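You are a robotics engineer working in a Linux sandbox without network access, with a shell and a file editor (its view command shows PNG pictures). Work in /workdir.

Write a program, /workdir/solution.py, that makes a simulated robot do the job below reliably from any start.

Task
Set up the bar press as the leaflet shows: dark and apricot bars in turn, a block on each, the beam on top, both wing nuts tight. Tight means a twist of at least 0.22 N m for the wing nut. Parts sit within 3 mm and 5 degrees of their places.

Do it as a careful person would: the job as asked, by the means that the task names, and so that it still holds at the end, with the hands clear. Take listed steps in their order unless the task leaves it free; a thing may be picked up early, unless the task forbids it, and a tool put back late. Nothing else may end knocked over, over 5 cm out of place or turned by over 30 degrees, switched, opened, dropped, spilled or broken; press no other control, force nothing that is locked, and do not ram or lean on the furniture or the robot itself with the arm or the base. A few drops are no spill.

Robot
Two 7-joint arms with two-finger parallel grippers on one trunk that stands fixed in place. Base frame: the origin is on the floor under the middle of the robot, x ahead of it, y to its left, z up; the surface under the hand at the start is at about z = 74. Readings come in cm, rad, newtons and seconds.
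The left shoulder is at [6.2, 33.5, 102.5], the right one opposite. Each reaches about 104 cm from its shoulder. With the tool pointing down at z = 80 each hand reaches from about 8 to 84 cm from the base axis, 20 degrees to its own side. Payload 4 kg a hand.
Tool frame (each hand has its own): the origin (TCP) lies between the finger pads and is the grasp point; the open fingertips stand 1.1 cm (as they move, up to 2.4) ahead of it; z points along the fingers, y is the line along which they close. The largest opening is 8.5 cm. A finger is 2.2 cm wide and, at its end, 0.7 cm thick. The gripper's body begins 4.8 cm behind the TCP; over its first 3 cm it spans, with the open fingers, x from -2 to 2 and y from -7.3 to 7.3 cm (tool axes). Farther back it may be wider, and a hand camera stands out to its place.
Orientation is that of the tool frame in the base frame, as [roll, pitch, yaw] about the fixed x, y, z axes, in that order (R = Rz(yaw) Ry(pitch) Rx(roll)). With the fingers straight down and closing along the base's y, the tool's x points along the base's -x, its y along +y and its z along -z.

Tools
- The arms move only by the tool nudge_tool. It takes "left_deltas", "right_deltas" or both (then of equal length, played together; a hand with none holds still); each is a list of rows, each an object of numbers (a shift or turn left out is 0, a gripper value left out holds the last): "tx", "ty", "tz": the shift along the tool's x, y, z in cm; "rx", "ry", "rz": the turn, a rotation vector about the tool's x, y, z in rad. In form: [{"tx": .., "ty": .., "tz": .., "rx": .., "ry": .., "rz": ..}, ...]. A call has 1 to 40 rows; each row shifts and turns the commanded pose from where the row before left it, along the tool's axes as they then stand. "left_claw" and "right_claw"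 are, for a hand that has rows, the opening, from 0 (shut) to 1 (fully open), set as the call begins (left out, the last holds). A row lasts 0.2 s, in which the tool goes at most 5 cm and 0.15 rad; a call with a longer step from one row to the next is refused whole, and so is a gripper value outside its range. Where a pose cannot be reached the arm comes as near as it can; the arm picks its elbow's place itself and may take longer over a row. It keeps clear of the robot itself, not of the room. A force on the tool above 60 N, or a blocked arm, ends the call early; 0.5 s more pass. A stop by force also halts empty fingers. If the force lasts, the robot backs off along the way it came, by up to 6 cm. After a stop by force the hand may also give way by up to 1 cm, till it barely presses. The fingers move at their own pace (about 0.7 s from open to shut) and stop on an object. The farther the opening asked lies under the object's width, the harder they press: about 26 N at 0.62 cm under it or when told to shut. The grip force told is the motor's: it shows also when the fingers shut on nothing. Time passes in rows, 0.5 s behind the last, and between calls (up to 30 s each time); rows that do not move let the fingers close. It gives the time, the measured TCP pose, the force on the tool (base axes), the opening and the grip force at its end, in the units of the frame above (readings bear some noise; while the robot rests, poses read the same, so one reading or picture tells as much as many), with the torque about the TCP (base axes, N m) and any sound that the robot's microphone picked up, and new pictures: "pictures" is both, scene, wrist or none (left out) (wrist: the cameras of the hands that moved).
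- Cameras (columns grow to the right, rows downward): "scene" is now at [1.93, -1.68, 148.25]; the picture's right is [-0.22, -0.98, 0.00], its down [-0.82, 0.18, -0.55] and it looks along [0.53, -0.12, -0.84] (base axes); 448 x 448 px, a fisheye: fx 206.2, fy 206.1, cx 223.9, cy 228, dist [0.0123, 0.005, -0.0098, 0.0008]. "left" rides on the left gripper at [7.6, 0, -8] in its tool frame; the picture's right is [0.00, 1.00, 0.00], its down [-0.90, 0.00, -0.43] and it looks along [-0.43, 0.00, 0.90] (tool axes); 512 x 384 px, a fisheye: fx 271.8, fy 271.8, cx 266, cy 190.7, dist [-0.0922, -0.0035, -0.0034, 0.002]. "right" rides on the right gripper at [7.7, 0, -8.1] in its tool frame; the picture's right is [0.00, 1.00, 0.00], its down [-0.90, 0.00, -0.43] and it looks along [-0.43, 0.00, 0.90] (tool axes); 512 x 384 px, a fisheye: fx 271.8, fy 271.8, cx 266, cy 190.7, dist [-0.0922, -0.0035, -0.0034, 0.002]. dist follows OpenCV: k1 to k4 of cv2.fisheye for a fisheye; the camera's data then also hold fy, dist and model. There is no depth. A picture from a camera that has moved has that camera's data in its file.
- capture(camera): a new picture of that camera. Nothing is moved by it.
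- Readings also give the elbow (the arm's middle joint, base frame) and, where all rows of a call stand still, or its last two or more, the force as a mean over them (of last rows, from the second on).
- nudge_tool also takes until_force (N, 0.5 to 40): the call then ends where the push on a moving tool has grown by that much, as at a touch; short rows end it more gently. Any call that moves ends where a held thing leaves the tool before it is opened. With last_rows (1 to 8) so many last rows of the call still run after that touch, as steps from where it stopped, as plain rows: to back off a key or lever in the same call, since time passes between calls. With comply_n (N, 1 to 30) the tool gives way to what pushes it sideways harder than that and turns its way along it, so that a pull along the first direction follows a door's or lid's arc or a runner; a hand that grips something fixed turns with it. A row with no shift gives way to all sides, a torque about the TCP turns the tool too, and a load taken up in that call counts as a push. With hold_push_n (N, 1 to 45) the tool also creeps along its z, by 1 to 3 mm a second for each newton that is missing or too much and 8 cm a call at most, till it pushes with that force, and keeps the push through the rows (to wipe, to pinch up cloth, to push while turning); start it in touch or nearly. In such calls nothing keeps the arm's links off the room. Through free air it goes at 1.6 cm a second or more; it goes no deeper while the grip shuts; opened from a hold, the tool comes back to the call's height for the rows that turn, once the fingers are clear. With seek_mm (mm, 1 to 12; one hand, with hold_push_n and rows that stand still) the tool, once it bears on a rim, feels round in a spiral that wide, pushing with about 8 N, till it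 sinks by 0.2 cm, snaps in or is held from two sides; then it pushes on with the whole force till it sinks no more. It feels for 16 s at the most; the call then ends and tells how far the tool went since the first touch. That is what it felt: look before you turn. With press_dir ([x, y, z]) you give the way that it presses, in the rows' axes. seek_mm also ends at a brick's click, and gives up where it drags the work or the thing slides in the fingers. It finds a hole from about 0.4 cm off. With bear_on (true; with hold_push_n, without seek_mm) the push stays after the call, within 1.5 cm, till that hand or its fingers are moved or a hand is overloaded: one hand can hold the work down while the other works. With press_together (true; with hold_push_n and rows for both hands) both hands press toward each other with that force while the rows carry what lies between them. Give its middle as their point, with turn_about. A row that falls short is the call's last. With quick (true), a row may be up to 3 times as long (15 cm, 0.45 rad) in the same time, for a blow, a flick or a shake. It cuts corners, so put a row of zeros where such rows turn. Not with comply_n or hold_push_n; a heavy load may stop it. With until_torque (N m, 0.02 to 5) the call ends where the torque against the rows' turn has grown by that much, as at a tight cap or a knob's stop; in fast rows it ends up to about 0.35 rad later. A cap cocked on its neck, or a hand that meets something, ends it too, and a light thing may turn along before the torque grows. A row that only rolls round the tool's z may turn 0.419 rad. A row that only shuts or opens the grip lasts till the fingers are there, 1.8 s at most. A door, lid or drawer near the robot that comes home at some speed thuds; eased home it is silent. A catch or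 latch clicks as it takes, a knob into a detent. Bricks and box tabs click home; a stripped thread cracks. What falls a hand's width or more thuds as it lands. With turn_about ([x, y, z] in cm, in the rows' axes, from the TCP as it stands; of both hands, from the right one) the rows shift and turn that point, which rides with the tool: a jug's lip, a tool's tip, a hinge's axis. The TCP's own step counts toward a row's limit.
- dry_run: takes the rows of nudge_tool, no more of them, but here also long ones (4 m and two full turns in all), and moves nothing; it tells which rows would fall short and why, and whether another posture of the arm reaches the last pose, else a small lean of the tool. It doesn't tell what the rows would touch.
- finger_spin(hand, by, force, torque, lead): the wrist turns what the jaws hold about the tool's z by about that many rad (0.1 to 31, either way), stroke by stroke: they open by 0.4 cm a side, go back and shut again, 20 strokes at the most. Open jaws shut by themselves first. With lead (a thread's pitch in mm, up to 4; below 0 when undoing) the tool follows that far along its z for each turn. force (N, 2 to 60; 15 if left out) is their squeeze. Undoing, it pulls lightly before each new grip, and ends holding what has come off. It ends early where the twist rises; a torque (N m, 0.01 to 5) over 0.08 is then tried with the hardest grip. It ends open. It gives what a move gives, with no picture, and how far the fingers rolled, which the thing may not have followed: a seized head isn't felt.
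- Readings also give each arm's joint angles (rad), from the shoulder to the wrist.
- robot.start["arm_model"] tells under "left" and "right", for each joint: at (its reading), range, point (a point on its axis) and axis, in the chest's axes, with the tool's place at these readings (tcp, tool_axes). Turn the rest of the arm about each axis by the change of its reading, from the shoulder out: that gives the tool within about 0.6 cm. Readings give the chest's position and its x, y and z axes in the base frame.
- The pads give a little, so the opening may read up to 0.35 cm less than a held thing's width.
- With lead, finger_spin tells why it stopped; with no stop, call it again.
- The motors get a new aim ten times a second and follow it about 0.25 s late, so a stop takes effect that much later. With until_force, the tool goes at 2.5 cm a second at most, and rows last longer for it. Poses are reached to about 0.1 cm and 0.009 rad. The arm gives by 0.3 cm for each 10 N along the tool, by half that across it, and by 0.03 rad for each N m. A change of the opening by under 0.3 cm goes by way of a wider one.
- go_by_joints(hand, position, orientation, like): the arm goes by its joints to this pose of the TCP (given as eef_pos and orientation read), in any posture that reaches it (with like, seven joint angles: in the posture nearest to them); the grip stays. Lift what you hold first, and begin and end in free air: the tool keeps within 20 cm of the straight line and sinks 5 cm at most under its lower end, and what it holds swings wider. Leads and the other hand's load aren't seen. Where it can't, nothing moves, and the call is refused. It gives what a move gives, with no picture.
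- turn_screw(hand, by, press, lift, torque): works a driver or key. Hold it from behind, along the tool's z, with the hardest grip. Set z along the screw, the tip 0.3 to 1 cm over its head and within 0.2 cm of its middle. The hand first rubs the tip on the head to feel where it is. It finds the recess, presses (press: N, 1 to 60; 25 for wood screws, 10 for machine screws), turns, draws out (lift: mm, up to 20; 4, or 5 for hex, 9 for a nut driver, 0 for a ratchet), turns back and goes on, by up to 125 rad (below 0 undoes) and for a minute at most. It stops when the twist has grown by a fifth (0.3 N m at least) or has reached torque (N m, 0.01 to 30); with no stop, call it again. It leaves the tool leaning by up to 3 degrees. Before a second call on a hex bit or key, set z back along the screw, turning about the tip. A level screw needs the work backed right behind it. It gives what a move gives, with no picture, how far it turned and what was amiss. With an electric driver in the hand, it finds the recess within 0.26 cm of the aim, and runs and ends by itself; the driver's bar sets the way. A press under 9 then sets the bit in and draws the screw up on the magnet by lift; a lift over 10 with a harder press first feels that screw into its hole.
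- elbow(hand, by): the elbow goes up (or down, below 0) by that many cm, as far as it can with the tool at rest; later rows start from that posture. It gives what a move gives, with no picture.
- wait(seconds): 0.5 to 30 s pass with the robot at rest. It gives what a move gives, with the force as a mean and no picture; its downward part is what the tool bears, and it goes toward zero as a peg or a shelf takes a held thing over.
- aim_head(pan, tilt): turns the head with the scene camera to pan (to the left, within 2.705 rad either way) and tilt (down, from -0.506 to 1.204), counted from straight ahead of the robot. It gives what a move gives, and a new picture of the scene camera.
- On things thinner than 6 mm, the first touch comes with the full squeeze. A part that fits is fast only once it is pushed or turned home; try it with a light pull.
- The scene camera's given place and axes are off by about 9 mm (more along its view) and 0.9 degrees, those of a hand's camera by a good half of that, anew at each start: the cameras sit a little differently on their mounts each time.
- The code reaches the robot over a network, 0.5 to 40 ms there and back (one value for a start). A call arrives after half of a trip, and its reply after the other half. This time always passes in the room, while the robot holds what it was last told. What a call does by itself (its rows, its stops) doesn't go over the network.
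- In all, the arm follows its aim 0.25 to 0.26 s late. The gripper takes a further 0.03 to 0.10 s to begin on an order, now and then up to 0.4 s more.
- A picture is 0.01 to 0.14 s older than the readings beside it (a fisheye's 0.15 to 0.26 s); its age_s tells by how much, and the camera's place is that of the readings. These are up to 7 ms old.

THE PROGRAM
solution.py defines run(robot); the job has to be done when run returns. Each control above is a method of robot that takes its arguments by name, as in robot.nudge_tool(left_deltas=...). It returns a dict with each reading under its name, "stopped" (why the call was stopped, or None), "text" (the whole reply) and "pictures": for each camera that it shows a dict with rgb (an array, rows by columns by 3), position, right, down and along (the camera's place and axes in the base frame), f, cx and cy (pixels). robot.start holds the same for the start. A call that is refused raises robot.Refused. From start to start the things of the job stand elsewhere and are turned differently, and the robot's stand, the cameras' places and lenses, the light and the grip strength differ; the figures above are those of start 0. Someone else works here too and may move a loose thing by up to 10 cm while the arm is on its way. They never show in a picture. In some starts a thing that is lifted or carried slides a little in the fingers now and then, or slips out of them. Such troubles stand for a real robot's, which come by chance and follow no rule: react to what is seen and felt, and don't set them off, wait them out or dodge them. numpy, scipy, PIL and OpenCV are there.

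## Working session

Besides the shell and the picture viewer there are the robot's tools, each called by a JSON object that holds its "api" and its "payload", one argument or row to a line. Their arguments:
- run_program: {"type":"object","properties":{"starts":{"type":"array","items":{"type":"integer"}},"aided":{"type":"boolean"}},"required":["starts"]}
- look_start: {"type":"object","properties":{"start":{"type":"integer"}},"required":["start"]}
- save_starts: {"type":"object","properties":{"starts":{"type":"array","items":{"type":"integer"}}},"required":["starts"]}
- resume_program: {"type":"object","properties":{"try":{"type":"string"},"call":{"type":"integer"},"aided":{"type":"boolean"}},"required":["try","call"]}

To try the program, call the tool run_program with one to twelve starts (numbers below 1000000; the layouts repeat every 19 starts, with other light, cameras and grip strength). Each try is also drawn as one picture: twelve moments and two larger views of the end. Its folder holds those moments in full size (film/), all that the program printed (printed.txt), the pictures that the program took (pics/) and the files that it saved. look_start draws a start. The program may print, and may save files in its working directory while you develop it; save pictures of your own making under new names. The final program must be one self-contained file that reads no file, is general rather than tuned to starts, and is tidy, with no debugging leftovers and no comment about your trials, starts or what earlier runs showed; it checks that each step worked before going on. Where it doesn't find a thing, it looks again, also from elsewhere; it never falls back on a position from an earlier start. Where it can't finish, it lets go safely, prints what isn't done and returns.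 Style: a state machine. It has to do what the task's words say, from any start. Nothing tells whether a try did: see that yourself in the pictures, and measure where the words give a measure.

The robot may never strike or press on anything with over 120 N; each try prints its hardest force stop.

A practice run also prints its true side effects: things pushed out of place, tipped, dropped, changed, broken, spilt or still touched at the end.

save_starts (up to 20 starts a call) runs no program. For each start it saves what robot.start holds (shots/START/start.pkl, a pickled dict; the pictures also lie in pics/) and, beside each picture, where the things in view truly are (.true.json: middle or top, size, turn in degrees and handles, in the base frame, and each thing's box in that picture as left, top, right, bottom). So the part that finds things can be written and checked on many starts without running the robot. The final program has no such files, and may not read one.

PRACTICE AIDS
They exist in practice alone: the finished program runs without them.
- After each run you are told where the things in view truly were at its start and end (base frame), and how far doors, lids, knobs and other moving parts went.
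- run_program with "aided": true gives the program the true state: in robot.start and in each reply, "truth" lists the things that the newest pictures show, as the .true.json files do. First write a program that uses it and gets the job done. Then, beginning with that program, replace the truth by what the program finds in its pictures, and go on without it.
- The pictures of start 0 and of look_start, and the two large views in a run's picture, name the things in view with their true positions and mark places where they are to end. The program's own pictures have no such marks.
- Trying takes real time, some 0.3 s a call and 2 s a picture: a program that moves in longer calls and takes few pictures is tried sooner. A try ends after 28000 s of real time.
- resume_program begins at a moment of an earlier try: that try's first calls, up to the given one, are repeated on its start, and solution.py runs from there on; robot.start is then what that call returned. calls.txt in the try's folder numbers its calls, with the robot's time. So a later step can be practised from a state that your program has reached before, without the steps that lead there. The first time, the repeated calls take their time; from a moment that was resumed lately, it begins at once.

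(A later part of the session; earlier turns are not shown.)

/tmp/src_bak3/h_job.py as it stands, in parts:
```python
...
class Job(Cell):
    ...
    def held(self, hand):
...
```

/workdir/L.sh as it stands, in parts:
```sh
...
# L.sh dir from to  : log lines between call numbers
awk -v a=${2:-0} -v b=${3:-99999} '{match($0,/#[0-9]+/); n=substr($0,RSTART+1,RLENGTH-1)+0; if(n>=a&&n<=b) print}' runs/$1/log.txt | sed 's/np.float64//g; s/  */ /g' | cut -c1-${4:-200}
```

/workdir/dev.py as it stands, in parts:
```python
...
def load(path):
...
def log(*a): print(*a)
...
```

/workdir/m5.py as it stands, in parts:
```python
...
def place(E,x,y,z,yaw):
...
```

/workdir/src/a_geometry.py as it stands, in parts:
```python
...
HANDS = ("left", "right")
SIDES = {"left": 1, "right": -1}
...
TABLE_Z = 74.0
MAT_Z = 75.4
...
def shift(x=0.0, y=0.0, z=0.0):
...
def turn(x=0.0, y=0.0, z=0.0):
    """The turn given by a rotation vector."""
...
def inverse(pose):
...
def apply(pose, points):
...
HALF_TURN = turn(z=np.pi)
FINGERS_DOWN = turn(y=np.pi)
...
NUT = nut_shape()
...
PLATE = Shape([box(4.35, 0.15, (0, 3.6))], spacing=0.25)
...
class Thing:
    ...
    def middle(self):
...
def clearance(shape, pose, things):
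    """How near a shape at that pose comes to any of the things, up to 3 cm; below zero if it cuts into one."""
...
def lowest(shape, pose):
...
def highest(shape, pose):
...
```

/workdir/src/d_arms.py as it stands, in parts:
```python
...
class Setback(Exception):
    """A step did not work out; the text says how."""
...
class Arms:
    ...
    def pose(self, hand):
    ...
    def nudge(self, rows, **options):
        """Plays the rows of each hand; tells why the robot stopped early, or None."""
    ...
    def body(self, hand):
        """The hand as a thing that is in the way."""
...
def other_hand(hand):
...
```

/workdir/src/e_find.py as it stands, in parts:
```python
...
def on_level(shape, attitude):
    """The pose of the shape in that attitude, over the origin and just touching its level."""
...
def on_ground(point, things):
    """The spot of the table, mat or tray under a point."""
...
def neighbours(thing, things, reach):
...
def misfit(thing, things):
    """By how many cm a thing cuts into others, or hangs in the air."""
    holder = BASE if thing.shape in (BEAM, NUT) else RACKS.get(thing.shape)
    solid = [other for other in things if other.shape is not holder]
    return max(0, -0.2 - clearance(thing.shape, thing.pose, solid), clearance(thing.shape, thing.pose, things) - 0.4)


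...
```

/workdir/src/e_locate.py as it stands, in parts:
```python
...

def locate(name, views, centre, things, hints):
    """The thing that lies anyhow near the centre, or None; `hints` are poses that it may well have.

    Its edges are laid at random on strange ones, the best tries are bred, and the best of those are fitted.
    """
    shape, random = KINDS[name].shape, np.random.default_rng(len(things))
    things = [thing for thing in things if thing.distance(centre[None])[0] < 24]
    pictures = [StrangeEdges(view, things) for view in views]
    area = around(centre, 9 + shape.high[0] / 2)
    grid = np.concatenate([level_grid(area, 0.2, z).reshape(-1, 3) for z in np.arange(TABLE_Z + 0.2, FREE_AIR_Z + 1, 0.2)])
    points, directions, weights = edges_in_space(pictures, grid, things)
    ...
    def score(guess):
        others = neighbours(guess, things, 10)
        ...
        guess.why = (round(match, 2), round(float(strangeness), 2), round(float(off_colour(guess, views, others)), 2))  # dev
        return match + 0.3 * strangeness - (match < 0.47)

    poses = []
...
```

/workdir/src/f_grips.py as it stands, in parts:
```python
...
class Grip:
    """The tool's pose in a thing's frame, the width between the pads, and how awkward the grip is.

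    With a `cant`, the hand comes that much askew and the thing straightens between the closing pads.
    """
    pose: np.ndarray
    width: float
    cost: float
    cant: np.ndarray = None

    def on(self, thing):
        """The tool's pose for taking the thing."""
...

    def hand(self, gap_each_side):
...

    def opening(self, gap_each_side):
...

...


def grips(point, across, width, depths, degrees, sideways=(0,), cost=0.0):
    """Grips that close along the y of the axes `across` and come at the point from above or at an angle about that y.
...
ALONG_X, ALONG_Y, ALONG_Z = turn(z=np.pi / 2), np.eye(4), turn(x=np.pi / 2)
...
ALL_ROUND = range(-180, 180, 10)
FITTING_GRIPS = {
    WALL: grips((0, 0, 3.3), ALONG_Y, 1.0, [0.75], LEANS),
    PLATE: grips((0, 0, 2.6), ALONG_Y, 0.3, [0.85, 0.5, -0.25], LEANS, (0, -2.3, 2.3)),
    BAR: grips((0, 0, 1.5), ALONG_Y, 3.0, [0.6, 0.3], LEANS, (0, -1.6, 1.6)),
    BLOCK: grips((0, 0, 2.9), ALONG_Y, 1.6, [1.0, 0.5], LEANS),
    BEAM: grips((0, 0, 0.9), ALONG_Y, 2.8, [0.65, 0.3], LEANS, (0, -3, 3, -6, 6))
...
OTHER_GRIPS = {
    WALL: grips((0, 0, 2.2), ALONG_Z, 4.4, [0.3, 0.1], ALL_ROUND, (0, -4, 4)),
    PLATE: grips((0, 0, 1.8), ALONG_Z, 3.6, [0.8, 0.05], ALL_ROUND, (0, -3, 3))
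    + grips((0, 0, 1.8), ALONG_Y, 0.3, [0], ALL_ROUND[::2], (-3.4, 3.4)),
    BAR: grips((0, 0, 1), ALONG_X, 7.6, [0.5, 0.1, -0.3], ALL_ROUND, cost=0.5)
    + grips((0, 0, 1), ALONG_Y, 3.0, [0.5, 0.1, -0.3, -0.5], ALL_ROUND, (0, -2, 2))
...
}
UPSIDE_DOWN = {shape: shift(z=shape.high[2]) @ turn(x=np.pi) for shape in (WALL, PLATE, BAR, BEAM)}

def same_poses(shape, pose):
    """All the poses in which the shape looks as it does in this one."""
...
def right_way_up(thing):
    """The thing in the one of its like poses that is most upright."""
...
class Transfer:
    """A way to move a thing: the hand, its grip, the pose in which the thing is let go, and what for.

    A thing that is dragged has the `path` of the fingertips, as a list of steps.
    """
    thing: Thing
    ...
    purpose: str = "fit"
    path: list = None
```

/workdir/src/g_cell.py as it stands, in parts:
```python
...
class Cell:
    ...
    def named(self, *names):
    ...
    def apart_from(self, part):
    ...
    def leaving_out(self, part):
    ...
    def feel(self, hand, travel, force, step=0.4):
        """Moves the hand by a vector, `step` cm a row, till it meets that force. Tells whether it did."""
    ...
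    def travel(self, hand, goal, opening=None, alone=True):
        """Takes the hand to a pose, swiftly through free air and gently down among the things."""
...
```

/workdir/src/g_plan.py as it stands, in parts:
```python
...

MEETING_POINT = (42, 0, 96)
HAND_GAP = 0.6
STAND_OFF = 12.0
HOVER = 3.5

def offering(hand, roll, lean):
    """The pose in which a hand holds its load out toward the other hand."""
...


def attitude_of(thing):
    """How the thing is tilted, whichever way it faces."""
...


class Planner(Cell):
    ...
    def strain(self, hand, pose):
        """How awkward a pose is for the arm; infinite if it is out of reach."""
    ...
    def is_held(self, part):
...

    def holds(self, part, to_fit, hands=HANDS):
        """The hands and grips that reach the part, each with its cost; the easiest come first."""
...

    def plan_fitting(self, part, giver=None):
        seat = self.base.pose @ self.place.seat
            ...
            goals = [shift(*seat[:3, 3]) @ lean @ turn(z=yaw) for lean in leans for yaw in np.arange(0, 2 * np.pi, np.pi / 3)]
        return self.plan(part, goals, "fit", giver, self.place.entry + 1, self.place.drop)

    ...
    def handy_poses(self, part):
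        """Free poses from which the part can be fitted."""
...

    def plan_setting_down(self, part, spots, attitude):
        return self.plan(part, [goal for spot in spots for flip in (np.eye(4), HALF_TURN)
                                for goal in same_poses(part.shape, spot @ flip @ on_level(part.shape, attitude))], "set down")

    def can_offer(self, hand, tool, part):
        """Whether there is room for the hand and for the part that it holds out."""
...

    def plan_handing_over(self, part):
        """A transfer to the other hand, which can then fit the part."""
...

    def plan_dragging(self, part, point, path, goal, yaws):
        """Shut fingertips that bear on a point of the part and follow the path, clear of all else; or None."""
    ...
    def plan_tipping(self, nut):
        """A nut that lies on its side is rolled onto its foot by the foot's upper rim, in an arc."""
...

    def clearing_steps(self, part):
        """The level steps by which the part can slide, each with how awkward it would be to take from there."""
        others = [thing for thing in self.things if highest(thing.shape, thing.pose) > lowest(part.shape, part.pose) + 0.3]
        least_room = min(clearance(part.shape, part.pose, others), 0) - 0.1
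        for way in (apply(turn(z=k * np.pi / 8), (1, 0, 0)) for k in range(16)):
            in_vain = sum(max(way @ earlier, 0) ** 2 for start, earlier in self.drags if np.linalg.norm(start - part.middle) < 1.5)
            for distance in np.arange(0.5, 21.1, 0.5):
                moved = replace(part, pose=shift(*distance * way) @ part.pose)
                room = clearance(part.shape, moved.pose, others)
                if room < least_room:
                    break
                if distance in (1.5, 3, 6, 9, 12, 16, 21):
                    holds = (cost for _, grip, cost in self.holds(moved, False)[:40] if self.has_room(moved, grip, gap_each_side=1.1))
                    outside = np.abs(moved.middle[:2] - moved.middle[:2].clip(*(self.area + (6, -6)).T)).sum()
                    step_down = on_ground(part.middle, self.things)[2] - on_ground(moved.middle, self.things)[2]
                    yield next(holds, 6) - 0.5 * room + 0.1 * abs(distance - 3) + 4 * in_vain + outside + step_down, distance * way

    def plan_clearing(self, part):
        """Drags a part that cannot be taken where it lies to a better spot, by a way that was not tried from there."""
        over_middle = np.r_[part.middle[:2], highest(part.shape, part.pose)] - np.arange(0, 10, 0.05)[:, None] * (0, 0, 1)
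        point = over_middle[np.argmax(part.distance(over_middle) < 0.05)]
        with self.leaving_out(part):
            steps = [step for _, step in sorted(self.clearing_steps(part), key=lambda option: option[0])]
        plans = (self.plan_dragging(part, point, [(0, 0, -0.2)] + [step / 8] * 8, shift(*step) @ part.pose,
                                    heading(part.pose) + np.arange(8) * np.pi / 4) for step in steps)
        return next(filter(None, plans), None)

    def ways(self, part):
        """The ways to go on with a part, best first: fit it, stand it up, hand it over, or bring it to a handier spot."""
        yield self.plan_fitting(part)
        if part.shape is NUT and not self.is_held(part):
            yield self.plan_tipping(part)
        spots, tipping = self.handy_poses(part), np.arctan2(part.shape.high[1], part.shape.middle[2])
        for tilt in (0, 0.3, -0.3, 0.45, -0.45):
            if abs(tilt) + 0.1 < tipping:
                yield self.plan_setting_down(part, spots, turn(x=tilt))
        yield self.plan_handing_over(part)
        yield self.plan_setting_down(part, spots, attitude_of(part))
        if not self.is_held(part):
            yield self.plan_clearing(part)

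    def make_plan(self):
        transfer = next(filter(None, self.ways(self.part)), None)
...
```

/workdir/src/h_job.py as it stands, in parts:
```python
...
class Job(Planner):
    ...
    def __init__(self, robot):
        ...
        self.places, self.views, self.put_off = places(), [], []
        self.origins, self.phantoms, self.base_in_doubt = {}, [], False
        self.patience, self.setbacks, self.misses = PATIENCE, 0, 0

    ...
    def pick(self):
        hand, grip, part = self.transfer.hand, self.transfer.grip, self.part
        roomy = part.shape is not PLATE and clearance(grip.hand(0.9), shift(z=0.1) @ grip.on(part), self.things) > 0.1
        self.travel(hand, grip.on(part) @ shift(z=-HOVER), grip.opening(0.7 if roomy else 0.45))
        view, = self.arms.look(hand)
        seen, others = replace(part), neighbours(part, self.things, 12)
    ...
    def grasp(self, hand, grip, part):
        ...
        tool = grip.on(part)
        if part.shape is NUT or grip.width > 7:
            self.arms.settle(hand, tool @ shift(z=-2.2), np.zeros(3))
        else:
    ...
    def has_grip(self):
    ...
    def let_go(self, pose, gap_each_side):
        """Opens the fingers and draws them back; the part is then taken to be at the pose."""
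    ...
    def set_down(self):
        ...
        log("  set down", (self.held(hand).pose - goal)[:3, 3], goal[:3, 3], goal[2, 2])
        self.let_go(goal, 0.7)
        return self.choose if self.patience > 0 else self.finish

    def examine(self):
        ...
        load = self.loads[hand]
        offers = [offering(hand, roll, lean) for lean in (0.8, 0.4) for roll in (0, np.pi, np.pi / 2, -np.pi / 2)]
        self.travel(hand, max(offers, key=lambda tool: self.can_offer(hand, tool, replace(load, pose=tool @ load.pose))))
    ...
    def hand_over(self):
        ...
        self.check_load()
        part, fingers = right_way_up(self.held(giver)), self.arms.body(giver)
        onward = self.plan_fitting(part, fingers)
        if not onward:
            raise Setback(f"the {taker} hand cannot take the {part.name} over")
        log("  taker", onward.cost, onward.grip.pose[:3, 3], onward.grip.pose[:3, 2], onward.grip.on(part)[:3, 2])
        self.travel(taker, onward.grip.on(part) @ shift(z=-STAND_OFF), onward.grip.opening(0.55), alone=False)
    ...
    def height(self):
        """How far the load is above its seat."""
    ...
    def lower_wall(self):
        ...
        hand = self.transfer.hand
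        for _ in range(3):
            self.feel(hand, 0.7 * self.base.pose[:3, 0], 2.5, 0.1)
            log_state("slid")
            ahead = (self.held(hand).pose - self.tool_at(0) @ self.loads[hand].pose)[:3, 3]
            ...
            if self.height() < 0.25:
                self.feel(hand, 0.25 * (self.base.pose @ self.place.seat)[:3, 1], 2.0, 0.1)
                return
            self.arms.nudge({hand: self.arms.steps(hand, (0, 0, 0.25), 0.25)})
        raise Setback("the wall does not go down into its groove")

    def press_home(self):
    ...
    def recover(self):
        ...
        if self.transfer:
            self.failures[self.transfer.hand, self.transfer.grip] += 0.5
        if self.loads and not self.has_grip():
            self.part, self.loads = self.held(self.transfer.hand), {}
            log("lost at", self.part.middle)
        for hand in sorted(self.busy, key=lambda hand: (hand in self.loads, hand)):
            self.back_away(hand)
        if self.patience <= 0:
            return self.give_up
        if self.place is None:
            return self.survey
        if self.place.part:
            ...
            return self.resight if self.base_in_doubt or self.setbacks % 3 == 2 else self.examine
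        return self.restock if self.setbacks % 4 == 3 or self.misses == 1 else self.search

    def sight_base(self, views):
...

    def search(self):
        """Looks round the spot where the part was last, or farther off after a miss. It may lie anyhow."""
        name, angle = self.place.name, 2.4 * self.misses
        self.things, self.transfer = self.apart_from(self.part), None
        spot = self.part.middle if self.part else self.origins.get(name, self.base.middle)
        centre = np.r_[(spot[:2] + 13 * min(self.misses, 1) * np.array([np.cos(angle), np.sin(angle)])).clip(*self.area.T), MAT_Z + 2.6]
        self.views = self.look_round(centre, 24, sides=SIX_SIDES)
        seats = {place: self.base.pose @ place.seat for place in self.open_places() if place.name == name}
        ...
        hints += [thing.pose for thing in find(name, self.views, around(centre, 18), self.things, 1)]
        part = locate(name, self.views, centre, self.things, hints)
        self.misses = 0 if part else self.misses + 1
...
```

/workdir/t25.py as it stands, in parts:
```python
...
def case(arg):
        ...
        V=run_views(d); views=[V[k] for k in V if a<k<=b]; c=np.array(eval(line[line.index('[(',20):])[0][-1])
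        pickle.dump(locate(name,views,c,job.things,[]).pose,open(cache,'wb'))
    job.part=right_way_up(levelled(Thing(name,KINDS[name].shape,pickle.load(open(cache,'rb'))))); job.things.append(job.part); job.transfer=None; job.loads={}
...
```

```bash
cd /workdir; cat > t27.py <<'E'
exec(open('t25.py').read().split("if __name__=='__main__':\n  for arg")[0])
for arg in sys.argv[1:]:
    job=case(arg); p=job.part; print('==',arg,p.middle,p.pose[2,:3])
    for h,g,c in job.holds(p,False)[:40:3]:
        tool=g.on(p); print(' ',h,round(c,2),g.width,g.pose[:3,3],tool[:3,2],[(t.name,round(float(clearance(g.hand(.45),shift(z=.1)@tool@shift(z=-b),[t])),2)) for t in job.things for b in (0,) if clearance(g.hand(.45),shift(z=.1)@tool@shift(z=-b),[t])<0.1])
E
python t27.py 036_43:497 036_52:336 036_46:236 036_53:475 | cut -c1-200
```

```text
== 036_43:497 [29.68 17.56 76.31] [-0.15 -0.99  0.07]
  right 0.49 3.6 [-0.   -1.53  1.8 ] [-0.01  0.16 -0.99] [('mat', -0.14), ('beam', -0.57)]
  right 0.55 3.6 [-0.27 -1.51  1.8 ] [ 0.07  0.01 -1.  ] [('mat', -0.01), ('beam', -0.75)]
  right 0.65 3.6 [ 0.27 -1.51  1.8 ] [-0.1   0.31 -0.95] [('mat', -0.29), ('beam', -0.75)]
  right 0.88 3.6 [-0.52 -1.44  1.8 ] [ 0.15 -0.14 -0.98] [('mat', -0.18), ('beam', -0.65)]
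  right 0.92 3.6 [ 0.52 -1.44  1.8 ] [-0.18  0.45 -0.88] [('base', 0.05), ('mat', -0.41), ('beam', -0.65), ('wall', -0.13), ('plate', -0.13), ('plate', -0.01)]
  right 1.14 3.6 [ 3.   -1.53  1.8 ] [-0.01  0.16 -0.99] [('base', -0.48), ('mat', -0.58)]
  right 1.21 3.6 [ 2.73 -1.51  1.8 ] [ 0.07  0.01 -1.  ] [('base', -0.48), ('mat', -0.46)]
  right 1.26 3.6 [ 0.77 -1.33  1.8 ] [-0.26  0.57 -0.78] [('base', -0.0), ('mat', -0.49), ('beam', -0.57), ('plate', 0.0)]
  right 1.34 3.6 [-3.   -1.53  1.8 ] [-0.01  0.16 -0.99] [('beam', -0.7), ('rack', -0.48)]
  right 1.39 3.6 [-3.27 -1.51  1.8 ] [ 0.07  0.01 -1.  ] [('beam', -0.75), ('rack', -0.39)]
  right 1.43 3.6 [ 3.27 -1.51  1.8 ] [-0.1   0.31 -0.95] [('base', -0.45), ('mat', -0.69)]
  left 1.5 3.6 [-3.   -1.53  1.8 ] [-0.01  0.16 -0.99] [('beam', -0.7), ('rack', -0.48)]
  right 1.55 3.6 [ 2.48 -1.44  1.8 ] [ 0.15 -0.14 -0.98] [('base', -0.6), ('mat', -0.63)]
  left 1.61 3.6 [ 0.4  -2.25  1.8 ] [-0.1   0.31 -0.95] [('beam', -0.28), ('wall', -0.26), ('plate', -0.12)]
== 036_52:336 [51.27 -1.13 78.56] [-0.01  0.94  0.34]
  left 0.46 3.6 [0.   1.53 1.8 ] [ 0.24  0.24 -0.94] [('base', -0.61), ('wall', -0.29), ('plate', -0.11)]
  right 0.71 3.6 [-0.52  1.44  1.8 ] [-0.02  0.46 -0.89] [('base', -0.47), ('wall', -0.28), ('plate', -0.11)]
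  right 0.82 3.6 [-0.27  1.51  1.8 ] [ 0.11  0.35 -0.93] [('base', -0.47), ('wall', -0.28), ('plate', -0.12)]
  right 1.02 3.6 [0.77 1.33 1.8 ] [ 0.57 -0.14 -0.81] [('base', -0.78), ('wall', -0.25)]
  right 1.1 3.6 [0.   1.53 1.8 ] [ 0.24  0.24 -0.94] [('base', -0.61), ('wall', -0.29), ('plate', -0.11)]
  left 1.11 3.6 [0.52 1.44 1.8 ] [ 0.47 -0.01 -0.88] [('base', -0.74), ('wall', -0.28), ('plate', 0.0)]
  left 1.21 3.6 [3.   1.53 1.8 ] [ 0.24  0.24 -0.94] [('base', -0.62), ('wall', -0.28)]
  right 1.25 3.6 [-0.52  1.44  1.8 ] [-0.02  0.46 -0.89] [('base', -0.47), ('wall', -0.28), ('plate', -0.11)]
  left 1.29 3.6 [-2.73  1.51  1.8 ] [ 0.36  0.11 -0.93] [('base', -0.47), ('wall', -0.16), ('wall', -0.22), ('plate', 0.02), ('plate', -0.14)]
  right 1.46 3.6 [-3.52  1.44  1.8 ] [-0.02  0.46 -0.89] [('base', -0.47), ('wall', -0.27), ('plate', -0.14), ('plate', -0.12)]
  left 1.47 3.6 [3.27 1.51 1.8 ] [ 0.36  0.11 -0.93] [('base', -0.66), ('wall', -0.28)]
  right 1.57 3.6 [0.98 1.17 1.8 ] [ 0.65 -0.26 -0.72] [('base', -0.74), ('wall', -0.28)]
  right 1.64 3.6 [2.73 1.51 1.8 ] [ 0.11  0.35 -0.93] [('base', -0.63), ('wall', -0.26)]
  right 1.7 3.6 [-0.77  1.33  1.8 ] [-0.15  0.55 -0.82] [('base', -0.54), ('wall', -0.17), ('plate', -0.11), ('plate', -0.14)]
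== 036_46:236 [38.37 22.2  75.61] [ 0. -1.  0.]
  left 0.2 3.6 [ 0.27 -1.51  1.8 ] [-0.16  0.07 -0.98] [('base', -0.3), ('mat', -0.67), ('rack', -0.18), ('plate', -0.12)]
  right 0.27 3.6 [ 0.27 -1.51  1.8 ] [-0.16  0.07 -0.98] [('base', -0.3), ('mat', -0.67), ('rack', -0.18), ('plate', -0.12)]
  left 0.47 3.6 [ 0.52 -1.44  1.8 ] [-0.31  0.14 -0.94] [('base', -0.44), ('mat', -0.67), ('rack', -0.15), ('plate', -0.07)]
  right 0.62 3.6 [-0.27 -1.51  1.8 ] [ 0.16 -0.07 -0.98] [('base', -0.25), ('mat', -0.67), ('rack', -0.24), ('plate', -0.12)]
  left 0.8 3.6 [ 0.77 -1.33  1.8 ] [-0.46  0.21 -0.87] [('base', -0.52), ('mat', -0.69), ('rack', -0.11), ('plate', -0.06)]
  right 0.88 3.6 [ 3.   -1.53  1.8 ] [ 0.  0. -1.] [('base', -0.61), ('mat', -0.49), ('plate', -0.5)]
  right 0.95 3.6 [ 3.27 -1.51  1.8 ] [-0.16  0.07 -0.98] [('base', -0.75), ('mat', -0.67), ('plate', -0.09)]
  right 1.04 3.6 [-0.52 -1.44  1.8 ] [ 0.31 -0.14 -0.94] [('base', -0.29), ('mat', -0.67), ('rack', -0.31), ('plate', -0.07)]
  left 1.11 3.6 [ 3.   -1.53  1.8 ] [ 0.  0. -1.] [('base', -0.61), ('mat', -0.49), ('plate', -0.5)]
  right 1.19 3.6 [ 0.98 -1.17  1.8 ] [-0.59  0.26 -0.77] [('base', -0.62), ('mat', -0.7), ('rack', -0.19), ('wall', -0.07), ('plate', -0.07)]
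  left 1.22 3.6 [-2.48 -1.44  1.8 ] [-0.31  0.14 -0.94] [('base', -0.21), ('mat', -0.67), ('rack', -0.4), ('plate', -0.16)]
  right 1.22 3.6 [ 3.52 -1.44  1.8 ] [-0.31  0.14 -0.94] [('base', -0.63), ('mat', -0.67), ('plate', -0.07)]
  right 1.31 3.6 [-2.48 -1.44  1.8 ] [-0.31  0.14 -0.94] [('base', -0.25), ('mat', -0.67), ('rack', -0.4), ('plate', -0.16)]
  right 1.35 3.6 [ 0.   -2.28  1.8 ] [ 0.  0. -1.] [('base', -0.26), ('rack', -0.19), ('plate', -0.12)]
== 036_53:475 [ 47.   -10.95  79.56] [-0.36  0.93  0.01]
  left 0.02 3.6 [-0.52  1.44  1.8 ] [ 0.02  0.01 -1.  ] [('base', -0.6), ('plate', -0.11)]
  left 0.18 3.6 [-0.77  1.33  1.8 ] [-0.16  0.01 -0.99] [('base', -0.58), ('plate', -0.11)]
  left 0.23 3.6 [-0.27  1.51  1.8 ] [ 0.19  0.01 -0.98] [('base', -0.65), ('plate', -0.11)]
  left 0.44 3.6 [-0.98  1.17  1.8 ] [-0.33  0.   -0.95] [('base', -0.48), ('plate', -0.11)]
  right 0.55 3.6 [-0.27  1.51  1.8 ] [ 0.19  0.01 -0.98] [('base', -0.65), ('plate', -0.11)]
  left 0.61 3.6 [0.   1.53 1.8 ] [ 0.36  0.01 -0.93] [('base', -0.57), ('plate', -0.12)]
  right 0.77 3.6 [-3.52  1.44  1.8 ] [ 0.02  0.01 -1.  ] [('wall', -0.11), ('plate', -0.08)]
  left 0.77 3.6 [-3.52  1.44  1.8 ] [ 0.02  0.01 -1.  ] [('wall', -0.11), ('plate', -0.08)]
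  left 0.93 3.6 [-3.77  1.33  1.8 ] [-0.16  0.01 -0.99] [('wall', -0.1), ('plate', -0.08)]
  right 0.93 3.6 [-3.77  1.33  1.8 ] [-0.16  0.01 -0.99] [('wall', -0.1), ('plate', -0.08)]
  left 0.98 3.6 [-3.27  1.51  1.8 ] [ 0.19  0.01 -0.98] [('base', -0.22), ('wall', -0.19), ('plate', -0.08)]
  left 1.01 3.6 [2.73 1.51 1.8 ] [ 0.19  0.01 -0.98] [('base', -0.17), ('wall', -0.18), ('plate', -0.14)]
  left 1.11 3.6 [0.27 1.51 1.8 ] [ 0.52  0.01 -0.86] [('base', -0.48), ('plate', -0.12)]
  left 1.14 3.6 [-0.78  2.14  1.8 ] [ 0.02  0.01 -1.  ] [('base', -0.47), ('plate', -0.11)]
```

```bash
cd /workdir; cat > t28.py <<'E'
exec(open('t25.py').read().split("if __name__=='__main__':\n  for arg")[0])
FINE=grips((0,0,1.8),ALONG_Z,3.6,[0.4,0.05],ALL_ROUND,np.arange(-4.5,4.6,0.75))
for arg in sys.argv[1:]:
    job=case(arg); p=job.part; print('==',arg,p.middle,p.pose[2,:3]); OTHER_GRIPS[PLATE]=FINE; t=time.time()
    H=job.holds(p,False); others=job.apart_from(p)
    R=[]
    for h,g,c in H:
        tool=g.on(p); R.append((min(clearance(g.hand(.2),shift(z=.1)@tool@shift(z=-b),[t]) for t in neighbours(p,others,16)+job.named('mat') for b in (0,1.5)),h,c,g))
    R.sort(key=lambda r:-min(r[0],0.11)+0.001*r[2]); print(len(H),sum(r[0]>0.1 for r in R),round(time.time()-t))
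    for r,h,c,g in R[:4]: print('  ',round(r,2),h,round(c,1),g.pose[:3,3],g.on(p)[:3,2],[(t.name,round(float(clearance(g.hand(.2),shift(z=.1)@g.on(p),[t])),2)) for t in others if clearance(g.hand(.2),shift(z=.1)@g.on(p),[t])<0.2])
E
python t28.py 036_43:497 036_52:336 036_52:690 > /tmp/a.txt 2>&1 & python t28.py 036_46:236 036_53:449 036_53:475 > /tmp/b.txt 2>&1; wait; cat /tmp/a.txt /tmp/b.txt | grep -v locate | cut -c1-200
```

```text
== 036_43:497 [29.68 17.56 76.31] [-0.15 -0.99  0.07]
497 18 10
   0.18 right 0.9 [ 1.16 -1.9   1.8 ] [ 0.07  0.01 -1.  ] [('mat', 0.18)]
   0.18 right 0.9 [ 1.16 -1.9   1.8 ] [ 0.07  0.01 -1.  ] [('mat', 0.18)]
   0.18 left 1.2 [ 1.16 -1.9   1.8 ] [ 0.07  0.01 -1.  ] [('mat', 0.18)]
   0.2 right 1.3 [ 1.5  -2.28  1.8 ] [-0.01  0.16 -0.99] []
== 036_52:336 [51.27 -1.13 78.56] [-0.01  0.94  0.34]
739 0 15
   -0.15 left 1.7 [-3.    2.28  1.8 ] [ 0.24  0.24 -0.94] [('base', -0.03), ('wall', -0.12), ('plate', 0.04), ('plate', -0.15)]
   -0.15 right 2.3 [-3.    2.28  1.8 ] [ 0.24  0.24 -0.94] [('base', -0.03), ('wall', -0.12), ('plate', 0.04), ('plate', -0.15)]
   -0.15 right 2.3 [-3.    2.28  1.8 ] [ 0.24  0.24 -0.94] [('base', -0.03), ('wall', -0.12), ('plate', 0.04), ('plate', -0.15)]
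   -0.15 left 2.5 [-3.    2.28  1.8 ] [ 0.24  0.24 -0.94] [('base', -0.03), ('wall', -0.12), ('plate', 0.04), ('plate', -0.15)]
== 036_52:690 [50.9  -0.98 78.03] [-0.  1. -0.]
794 0 16
   0.06 right 1.9 [-4.9   2.25  1.8 ] [ 0.12 -0.13 -0.98] [('base', 0.14), ('wall', 0.06)]
   0.06 right 1.9 [-4.9   2.25  1.8 ] [ 0.12 -0.13 -0.98] [('base', 0.14), ('wall', 0.06)]
   0.06 left 2.0 [-4.9   2.25  1.8 ] [ 0.12 -0.13 -0.98] [('base', 0.14), ('wall', 0.06)]
   0.06 left 2.6 [-4.9   2.25  1.8 ] [ 0.12 -0.13 -0.98] [('base', 0.14), ('wall', 0.06)]
== 036_46:236 [38.37 22.2  75.61] [ 0. -1.  0.]
570 0 11
   -0.09 right 0.2 [ 0.   -1.93  1.8 ] [ 0.  0. -1.] [('base', -0.03), ('mat', -0.09), ('rack', 0.04), ('plate', 0.01)]
   -0.09 right 0.2 [-0.   -1.93  1.8 ] [ 0.  0. -1.] [('base', -0.03), ('mat', -0.09), ('rack', 0.04), ('plate', 0.01)]
   -0.09 left 0.5 [ 0.   -1.93  1.8 ] [ 0.  0. -1.] [('base', -0.03), ('mat', -0.09), ('rack', 0.04), ('plate', 0.01)]
   -0.12 right 0.7 [ 0.   -2.28  1.8 ] [ 0.  0. -1.] [('base', -0.03), ('rack', 0.04), ('plate', -0.12)]
== 036_53:449 [47.5  -9.77 79.79] [-0.43 -0.9   0.01]
869 24 19
   0.12 right 1.4 [-5.74 -1.48  1.8 ] [-0.25 -0.01 -0.97] [('wall', 0.12), ('plate', 0.14)]
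   0.12 left 1.4 [-5.74 -1.48  1.8 ] [-0.25 -0.01 -0.97] [('wall', 0.12), ('plate', 0.14)]
   0.12 left 1.5 [-5.74 -1.48  1.8 ] [-0.25 -0.01 -0.97] [('wall', 0.12), ('plate', 0.14)]
   0.43 left 1.7 [-5.64 -1.97  1.8 ] [-0.08 -0.01 -1.  ] []
== 036_53:475 [ 47.   -10.95  79.56] [-0.36  0.93  0.01]
867 0 19
   0.02 left 1.7 [-5.28  2.14  1.8 ] [ 0.02  0.01 -1.  ] [('wall', 0.02)]
   0.02 right 1.7 [-5.28  2.14  1.8 ] [ 0.02  0.01 -1.  ] [('wall', 0.02)]
   0.02 left 1.7 [-5.28  2.14  1.8 ] [ 0.02  0.01 -1.  ] [('wall', 0.02)]
   0.02 right 2.1 [-5.28  2.14  1.8 ] [ 0.02  0.01 -1.  ] [('wall', 0.02)]
```

```bash
cd /workdir; python - <<'E'
def sub(f,a,b,n=1):
    s=open(f).read(); assert s.count(a)>=1,(f,a); assert n!=1 or s.count(a)==1,(f,a,s.count(a)); open(f,'w').write(s.replace(a,b))
# --- misfit, colour, doubts
sub('src/e_find.py','''    solid = [other for other in things if other.shape is not holder]
    return max(0, -0.2 - clearance(thing.shape, thing.pose, solid), clearance(thing.shape, thing.pose, things) - 0.4)
''','''    rooms = {other: clearance(thing.shape, thing.pose, [other]) for other in things}
    cuts = sum(max(0, -0.2 - room) for other, room in rooms.items() if other.shape is not holder)
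    return max(cuts, min(rooms.values(), default=3) - 0.4)
''')
sub('src/e_locate.py','''def locate(name, views, centre, things, hints):
    """The thing that lies anyhow near the centre, or None; `hints` are poses that it may well have.

''','''def locate(name, views, centre, things, hints, doubts):
    """The thing that lies anyhow near the centre, or None. It may well be at the `hints`, less so at the `doubts`.

''')
sub('src/e_locate.py','''        return match + 0.3 * strangeness - (match < 0.47)
''','''        doubtful = any(np.linalg.norm(doubt.middle - guess.middle) < 2.5 for doubt in doubts)
        return match + 0.3 * strangeness - (match < 0.47) - 0.3 * doubtful
''')
# --- grips
sub('src/f_grips.py','''    With a `cant`, the hand comes that much askew and the thing straightens between the closing pads.
    """
    pose: np.ndarray
    width: float
    cost: float
    cant: np.ndarray = None
''','''    The open fingers leave `play` on each side. With a `cant`, the hand comes that much askew and the thing
    straightens between the closing pads.
    """
    pose: np.ndarray
    width: float
    cost: float
    play: float = 0.45
    cant: np.ndarray = None
''')
sub('src/f_grips.py','''UPSIDE_DOWN = {''','''ALL_GRIPS = {shape: FITTING_GRIPS[shape] + OTHER_GRIPS[shape] for shape in FITTING_GRIPS}
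TIGHT_GRIPS = {shape: [replace(grip, play=0.2) for grip in choices] for shape, choices in ALL_GRIPS.items()}
TIGHT_GRIPS[PLATE] = [replace(grip, play=0.2) for grip in
                      grips((0, 0, 1.8), ALONG_Z, 3.6, [0.4, 0.05], ALL_ROUND, np.linspace(-4.5, 4.5, 13))]
UPSIDE_DOWN = {''')
sub('src/f_grips.py','''    A thing that is dragged has the `path` of the fingertips, as a list of steps.
''','''    A thing that is dragged has the `path` of the fingertips, as a list of steps; one that is handed over
    has the other hand's transfer as `onward`.
''')
sub('src/f_grips.py','''    path: list = None
''','''    path: list = None
    onward: "Transfer" = None
''')
s=open('src/g_plan.py').read()
a=s.index('    def holds('); b=s.index('    def plan_fitting')
s=s[:a]+'''    def holds(self, part, choices, hands=HANDS):
        """The hands and those of the grips that reach the part, each with its cost; the easiest come first."""
        if self.is_held(part):
            (hand, load), = self.loads.items()
            grip = Grip(inverse(load.pose), self.transfer.grip.width, 0.0)
            suits = grip.width == choices[0].width and (part.shape is not NUT or load.pose[2, 2] < -0.998)
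            return [(hand, grip, 0.0)] if suits or choices is not FITTING_GRIPS[part.shape] else []
        found = []
        for grip in choices:
            tool = grip.on(part)
            if tool[2, 2] < -0.4 and lowest(grip.hand(grip.play), tool) > TABLE_Z - 0.1:
                found += [(hand, grip, grip.cost + self.strain(hand, tool) + self.failures[hand, grip]) for hand in hands]
        return sorted((hold for hold in found if hold[2] < np.inf), key=lambda hold: hold[2])

    def has_room(self, part, grip, giver=None):
        """Whether the open hand can come in round the part, also beside a hand that gives it."""
        hand, tool = grip.hand(grip.play), grip.on(part)
        things = self.apart_from(part) + [part]
        if giver:
            taker, far = other_hand(giver.name), tool @ shift(z=-STAND_OFF)
            if (SIDES[taker] * (giver.pose - tool)[1, 2] < 0.3 or self.strain(taker, far) == np.inf
                    or any(clearance(hand, tool @ shift(z=-back), [giver]) < HAND_GAP for back in (0, 3, 6))):
                return False
        return self.is_held(part) or all(
            clearance(hand, shift(z=0.1) @ tool @ shift(z=-back), things) > min(0.1, grip.play - 0.2) for back in (0, HOVER))

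    def plan(self, part, choices, goals, purpose, giver=None, rise=3.0, drop=0.0):
        """The easiest transfer of the part to one of the goals in which the hand touches nothing else, or None.

        The hand has to reach `rise` above the goal, and may let go up to `drop` above it.
        """
        best, goals = None, np.array(goals).reshape(-1, 4, 4)
        for hand, grip, cost in self.holds(part, choices, [other_hand(giver.name)] if giver else HANDS):
            limit, ends = best.cost if best else np.inf, goals @ grip.pose
            if cost >= limit:
                break
            heights = (ends[:, 2, :3] @ grip.hand(0.25).corners.T).min(1) + ends[:, 2, 3]
            likely = np.flatnonzero((ends[:, 2, 2] < -0.3) & (heights > MAT_Z + 0.1))
            if not len(likely) or not self.has_room(part, grip, giver):
                continue
            totals = sorted((cost + self.strain(hand, shift(z=rise) @ ends[k]), k) for k in likely)
            options = (Transfer(part, hand, grip, shift(z=height) @ goals[k], total, purpose)
                       for total, k in totals if total < limit for height in np.arange(drop * 0.8, drop + 0.01, 0.1))
            best = next((option for option in options
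                         if clearance(grip.hand(0.25), option.goal @ grip.pose, self.apart_from(part)) > 0.1), best)
        return best

'''+s[b:]
open('src/g_plan.py','w').write(s)
sub('src/g_plan.py','''self.plan(part, goals, "fit", giver,''','''self.plan(part, FITTING_GRIPS[part.shape], goals, "fit", giver,''')
sub('src/g_plan.py','''    def plan_setting_down(self, part, spots, attitude):
        return self.plan(part, [goal for spot in spots for flip in (np.eye(4), HALF_TURN)
                                for goal in same_poses(part.shape, spot @ flip @ on_level(part.shape, attitude))], "set down")
''','''    def plan_setting_down(self, part, spots, attitude, grip_set=ALL_GRIPS):
        goals = [goal for spot in spots for flip in (np.eye(4), HALF_TURN)
                 for goal in same_poses(part.shape, spot @ flip @ on_level(part.shape, attitude))]
        return self.plan(part, grip_set[part.shape], goals, "set down")
''')
s=open('src/g_plan.py').read()
a=s.index('    def plan_handing_over('); b=s.index('    def plan_dragging')
s=s[:a]+'''    def plan_handing_over(self, part, grip_set=ALL_GRIPS):
        """A transfer to the other hand, which can then fit the part."""
        holds, plans = (hold for hold in self.holds(part, grip_set[part.shape]) if self.has_room(part, hold[1])), []
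        for hand, grip, cost in itertools.islice(holds, 150):
            if plans and cost > min(plan.cost for plan in plans) - 3.0:
                break
            for tool in (self.offering(hand, roll, lean) for roll in np.arange(0, 2 * np.pi, np.pi / 6) for lean in (0.8, 1.2)):
                offered = replace(part, pose=tool @ inverse(grip.pose))
                onward = self.can_offer(hand, tool, offered) and self.plan_fitting(right_way_up(offered), Thing(hand, grip.hand(0.5), tool))
                if onward:
                    total = cost + self.strain(hand, tool) + onward.cost
                    plans.append(Transfer(part, hand, grip, offered.pose, total, "hand over", onward=onward))
        return min(plans, key=lambda plan: plan.cost, default=None)

'''+s[b:]
a=s.index('def offering'); b=s.index('def attitude_of')
s=s[:a]+s[b:]
s=s.replace('MEETING_POINT = (42, 0, 96)\n','')
s=s.replace('''    def can_offer(''','''    def offering(self, hand, roll, lean):
        """The pose in which a hand holds its load out toward the other hand, well over the mat."""
        x = max(42, self.named("mat")[0].middle[0] - 4)
        return shift(x, 0, 96) @ turn(x=-lean * SIDES[hand]) @ FINGERS_DOWN @ turn(z=roll)

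    def can_offer(''')
a=s.index('    def clearing_steps('); b=s.index('    def make_plan')
s=s[:a]+'''    def clearing_steps(self, part):
        """The level steps by which the part can slide, each with how awkward it would be to take from there.

        The part may brush against things, as long as its middle stays clear of them.
        """
        others = [thing for thing in self.things if highest(thing.shape, thing.pose) > lowest(part.shape, part.pose) + 0.3]

        def rooms(thing):
            return np.array([(clearance(thing.shape, thing.pose, [other]), other.distance(thing.middle[None])[0]) for other in others])

        least = np.minimum(rooms(part), (0, 1.5)) - 0.1
        for way in (apply(turn(z=k * np.pi / 8), (1, 0, 0)) for k in range(16)):
            cost = 4 * sum(max(way @ earlier, 0) ** 2 for start, earlier in self.drags if np.linalg.norm(start - part.middle) < 1.5)
            for distance in np.arange(0.5, 21.1, 0.5):
                moved = replace(part, pose=shift(*distance * way) @ part.pose)
                room = rooms(moved)
                brushes, blocked = (room < least).any(0)
                if blocked:
                    break
                cost += 0.05 + 0.4 * brushes
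                if distance in (1.5, 3, 6, 9, 12, 16, 21):
                    holds = self.holds(moved, ALL_GRIPS[part.shape])[:40]
                    ease = next((strain for _, grip, strain in holds if self.has_room(moved, replace(grip, play=1.1))), 6)
                    outside = np.abs(moved.middle[:2] - moved.middle[:2].clip(*(self.area + (6, -6)).T)).sum()
                    step_down = on_ground(part.middle, self.things)[2] - on_ground(moved.middle, self.things)[2]
                    yield cost + ease - 0.5 * room[:, 0].min() + outside + step_down + 0.5 * (distance < 2), distance * way

    def plan_clearing(self, part):
        """Drags a part that cannot be taken where it lies to a better spot, by a way that was not tried from there."""
        points = []
        for share in (0, 0.6, -0.6):
            x, y, _ = part.middle + share * part.shape.high[0] * part.pose[:3, 0]
            plumb_line = np.linspace((x, y, highest(part.shape, part.pose)), (x, y, TABLE_Z), 300)
            points.append(plumb_line[np.argmax(part.distance(plumb_line) < 0.05)])
        with self.leaving_out(part):
            steps = [step for _, step in sorted(self.clearing_steps(part), key=lambda option: option[0])]
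        plans = (self.plan_dragging(part, point, [(0, 0, -0.2)] + [step / 8] * 8, shift(*step) @ part.pose, np.arange(24) * np.pi / 12)
                 for step in steps for point in points)
        return next(filter(None, plans), None)

    def plan_prising(self, part, spots):
        """Takes a part that lies in a narrow spot with the fingers barely open."""
        return self.plan_handing_over(part, TIGHT_GRIPS) or self.plan_setting_down(part, spots, attitude_of(part), TIGHT_GRIPS)

    def ways(self, part):
        """The ways to go on with a part, best first: fit it, stand it up, hand it over, or bring it to a handier spot."""
        yield self.plan_fitting(part)
        if part.shape is NUT and not self.is_held(part):
            yield self.plan_tipping(part)
        spots, tipping = self.handy_poses(part), np.arctan2(part.shape.high[1], part.shape.middle[2])
        for tilt in (0, 0.3, -0.3, 0.45, -0.45):
            if abs(tilt) + 0.1 < tipping:
                yield self.plan_setting_down(part, spots, turn(x=tilt))
        if not self.is_held(part) or self.failures["hand over"] < 2:
            yield self.plan_handing_over(part)
        yield self.plan_setting_down(part, spots, attitude_of(part))
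        for _ in range(0 if self.is_held(part) else 2):  # the last resorts take turns
            self.failures["last resort"] += 1
            yield self.plan_prising(part, spots) if self.failures["last resort"] % 2 else self.plan_clearing(part)

'''+s[b:]
open('src/g_plan.py','w').write(s)
# --- job
J='src/h_job.py'
sub(J,'''        self.origins, self.phantoms, self.base_in_doubt = {}, [], False
''','''        self.origins, self.losses, self.phantoms, self.base_in_doubt = {}, [], [], False
''')
sub(J,'''        roomy = part.shape is not PLATE and clearance(grip.hand(0.9), shift(z=0.1) @ grip.on(part), self.things) > 0.1
        self.travel(hand, grip.on(part) @ shift(z=-HOVER), grip.opening(0.7 if roomy else 0.45))
''','''        roomy = part.shape is not PLATE and clearance(grip.hand(0.9), shift(z=0.1) @ grip.on(part), self.things) > 0.1
        self.travel(hand, grip.on(part) @ shift(z=-HOVER), grip.opening(0.7 if roomy else grip.play))
''')
sub(J,'''        if part.shape is NUT or grip.width > 7:
''','''        if part.shape is NUT or grip.width > 7 or grip.play < 0.4:
''')
sub(J,'''        self.let_go(goal, 0.7)
''','''        self.let_go(goal, 0.7)
        self.failures["hand over"] = 0
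''')
sub(J,'offers = [offering(hand','offers = [self.offering(hand')
sub(J,'''        part, fingers = right_way_up(self.held(giver)), self.arms.body(giver)
        onward = self.plan_fitting(part, fingers)
        if not onward:
            raise Setback(f"the {taker} hand cannot take the {part.name} over")
''','''        onward, fingers = self.transfer.onward, self.arms.body(giver)
        part = replace(onward.thing, pose=self.held(giver).pose @ inverse(self.transfer.goal) @ onward.thing.pose)
''')
sub(J,'''        for _ in range(3):
            self.feel(hand, 0.7 * self.base.pose[:3, 0], 2.5, 0.1)
''','''        for lift in (0, 0.25, 0.25):
            if lift:
                self.arms.nudge({hand: self.arms.steps(hand, (0, 0, lift), lift)})
            self.feel(hand, 0.7 * self.base.pose[:3, 0], 2.5, 0.1)
''')
sub(J,'''                self.feel(hand, 0.25 * (self.base.pose @ self.place.seat)[:3, 1], 2.0, 0.1)
                return
            self.arms.nudge({hand: self.arms.steps(hand, (0, 0, 0.25), 0.25)})
        raise Setback("the wall does not go down into its groove")
''','''                break
        if self.height() > self.place.entry - 0.3:
            raise Setback("the wall does not go down into its groove")
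        self.feel(hand, 0.25 * (self.base.pose @ self.place.seat)[:3, 1], 2.0, 0.1)
''')
sub(J,'''            self.failures[self.transfer.hand, self.transfer.grip] += 0.5
        if self.loads and not self.has_grip():
            self.part, self.loads = self.held(self.transfer.hand), {}
            log("lost at", self.part.middle)
''','''            self.failures[self.transfer.hand, self.transfer.grip] += 0.5
            self.failures[self.transfer.purpose] += 1
            if not self.loads and self.part in self.things:
                self.phantoms.append(replace(self.part))
        lost = self.loads and not self.has_grip()
        if lost:
            self.part, self.loads, self.misses = self.held(self.transfer.hand), {}, 0
            self.losses.append(self.part)
            log("lost at", self.part.middle)
''')
sub(J,'''        return self.restock if self.setbacks % 4 == 3 or self.misses == 1 else self.search
''','''        return self.restock if not lost and (self.setbacks % 4 == 3 or self.misses == 1) else self.search
''')
sub(J,'''    def search(self):
        """Looks round the spot where the part was last, or farther off after a miss. It may lie anyhow."""
        name, angle = self.place.name, 2.4 * self.misses
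        self.things, self.transfer = self.apart_from(self.part), None
        spot = self.part.middle if self.part else self.origins.get(name, self.base.middle)
        centre = np.r_[(spot[:2] + 13 * min(self.misses, 1) * np.array([np.cos(angle), np.sin(angle)])).clip(*self.area.T), MAT_Z + 2.6]
''','''    def search_centre(self):
        """Where the part was last; after misses, where others of its kind were lost, and then round about those spots."""
        name = self.place.name
        leads = [self.part] * bool(self.part) + [part for part in self.losses[::-1] if part.name == name and part is not self.part]
        spots = [lead.middle for lead in leads] or [self.origins.get(name, self.base.middle)]
        ring, index = divmod(self.misses, len(spots))
        centre = spots[index] + apply(turn(z=2.4 * ring), (13 * min(ring, 1), 0, 0))
        return np.r_[centre[:2].clip(*self.area.T), MAT_Z + 2.6]

    def search(self):
        """Looks for a part that may lie anyhow."""
        name, centre = self.place.name, self.search_centre()
        self.things, self.transfer = self.apart_from(self.part), None
''')
sub(J,'self.things, hints)','self.things, hints, self.phantoms)')
for f in ('t25.py',): 
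    sub(f,'job.things,[])','job.things,[],[])'); sub(f,'job.holds(p,False)','job.holds(p,ALL_GRIPS[p.shape])')
E
python t25.py 036_43:497 036_52:336 036_52:690 036_44:445 > /tmp/a.txt 2>&1 & python t25.py 036_46:236 036_53:449 036_53:475 035_38:165 > /tmp/b.txt 2>&1; wait; cat /tmp/a.txt /tmp/b.txt | grep -v locate | sed 's/np.float64//g' | cut -c1-250
```

```text
== 036_43:497 [29.68 17.56 76.31] [-0.15 -0.99  0.07]
holds 114 with room []
steps [((3.7), [1.4, -0.6]), ((3.7), [1.5, 0.0]), ((7.1), [-1.1, 1.1]), ((7.5), [0.0, 1.5]), ((7.6), [-0.6, 1.4]), ((7.7), [-0.0, -1.5]), ((8.0), [0.6, 1.4]), ((8.1), [1.1, 1.1])]
  plan hand over right 3.6 4.352643743764599 at [29.68 17.56 76.31] tilt 86.17293902687744 grip [ 1.5  -1.93  1.8 ] [ 0.  1. -0.]
    None 51 s
== 036_52:336 [51.27 -1.13 78.56] [-0.01  0.94  0.34]
holds 168 with room []
steps [((2.8), [-6.4, 6.4]), ((3.7), [-8.5, 8.5]), ((6.4), [-2.1, 2.1]), ((6.8), [-1.1, 1.1]), ((7.2), [-4.2, 4.2]), ((7.5), [-1.4, 0.6]), ((8.0), [0.6, -1.4]), ((8.0), [-1.4, -0.6])]
  plan drag right 0.0 1.4436755433741923 at [51.27 -1.13 78.56] tilt 70.3278381657869 grip [3.29 2.45 2.49] [-0.28 -0.93 -0.26]
    [-6.36  6.36  0.  ] 13 s
== 036_52:690 [50.9  -0.98 78.03] [-0.  1. -0.]
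holds 182 with room []
steps [((3.2), [1.4, -0.6]), ((3.8), [-4.2, 4.2]), ((3.9), [-4.6, 11.1]), ((4.0), [3.0, 0.0]), ((4.0), [-6.4, 6.4]), ((4.4), [-8.5, 8.5]), ((4.5), [11.3, 11.3]), ((4.6), [-3.4, 8.3])]
  plan hand over right 3.6 4.659916544041389 at [50.9  -0.98 78.03] tilt 90.00012817112813 grip [-4.9   2.25  1.8 ] [ 0.17 -0.98  0.  ]
    None 8 s
Traceback (most recent call last):
  File "/workdir/t25.py", line 15, in <module>
    job=case(arg); p=job.part; print('==',arg,p.middle,p.pose[2,:3])
  File "/workdir/t25.py", line 6, in case
    a,b,line=next(s for s in searches(d) if s[0]>=int(n)); job=job_of(d,a); job.things=job.apart_from(job.part); name=job.place.name
             ~~~~^^^^^^^^^^^^^^^^^^^^^^^^^^^^^^^^^^^^^^^^
StopIteration
== 036_46:236 [38.37 22.2  75.61] [ 0. -1.  0.]
holds 134 with room []
steps [((2.5), [16.0, 0.0]), ((2.9), [21.0, 0.0]), ((6.3), [-3.0, 0.0]), ((6.3), [3.0, 0.0]), ((6.6), [-6.0, 0.0]), ((6.6), [6.0, 0.0]), ((6.6), [9.0, 0.0]), ((6.7), [-1.5, 0.0])]
  plan drag left 0.0 0.30675411055525403 at [38.37 22.2  75.61] tilt 89.99998929966965 grip [ 2.61 -2.59  1.8 ] [-0.  1. -0.]
    [16.  0.  0.] 12 s
== 036_53:449 [47.5  -9.77 79.79] [-0.43 -0.9   0.01]
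holds 204 with room []
steps [((1.7), [1.4, 0.6]), ((2.1), [-1.1, -2.8]), ((2.3), [1.5, 0.0]), ((2.4), [-1.4, 0.6]), ((2.8), [-3.0, 0.0]), ((5.0), [4.6, -11.1]), ((5.0), [6.1, -14.8]), ((5.5), [8.0, -19.4])]
  plan hand over right 3.6 4.832065598303583 at [47.5  -9.77 79.79] tilt 89.53109642068421 grip [-5.47 -1.67  1.8 ] [ 0.5   0.87 -0.  ]
    None 122 s
== 036_53:475 [ 47.   -10.95  79.56] [-0.36  0.93  0.01]
holds 199 with room []
steps [((2.3), [-0.6, 1.4]), ((2.7), [-0.6, -1.4]), ((3.2), [2.1, -2.1]), ((3.3), [-2.1, -2.1]), ((6.0), [-6.4, -6.4]), ((6.1), [-11.3, -11.3]), ((6.3), [-8.5, -8.5]), ((6.5), [-4.2, -4.2])]
  plan hand over right 3.6 4.288242579247658 at [ 47.   -10.95  79.56] tilt 89.68166807441 grip [-3.22  1.67  1.8 ] [ 0.5  -0.87 -0.  ]
    None 69 s
== 035_38:165 [76.32 21.57 74.51] [-0.  1.  0.]
holds 46 with room []
steps [((2.7), [0.0, 16.0]), ((3.2), [1.1, 2.8]), ((6.1), [0.0, 3.0]), ((6.3), [0.0, 6.0]), ((6.3), [-0.0, -3.0]), ((6.5), [-0.6, -1.4]), ((6.5), [-0.6, 1.4]), ((6.6), [0.0, 1.5])]
  plan drag left 0.0 0.3256127272784439 at [76.32 21.57 74.51] tilt 89.99999131178471 grip [-0.    2.94  2.2 ] [ 0. -1. -0.]
    [ 0. 16.  0.] 6 s
```

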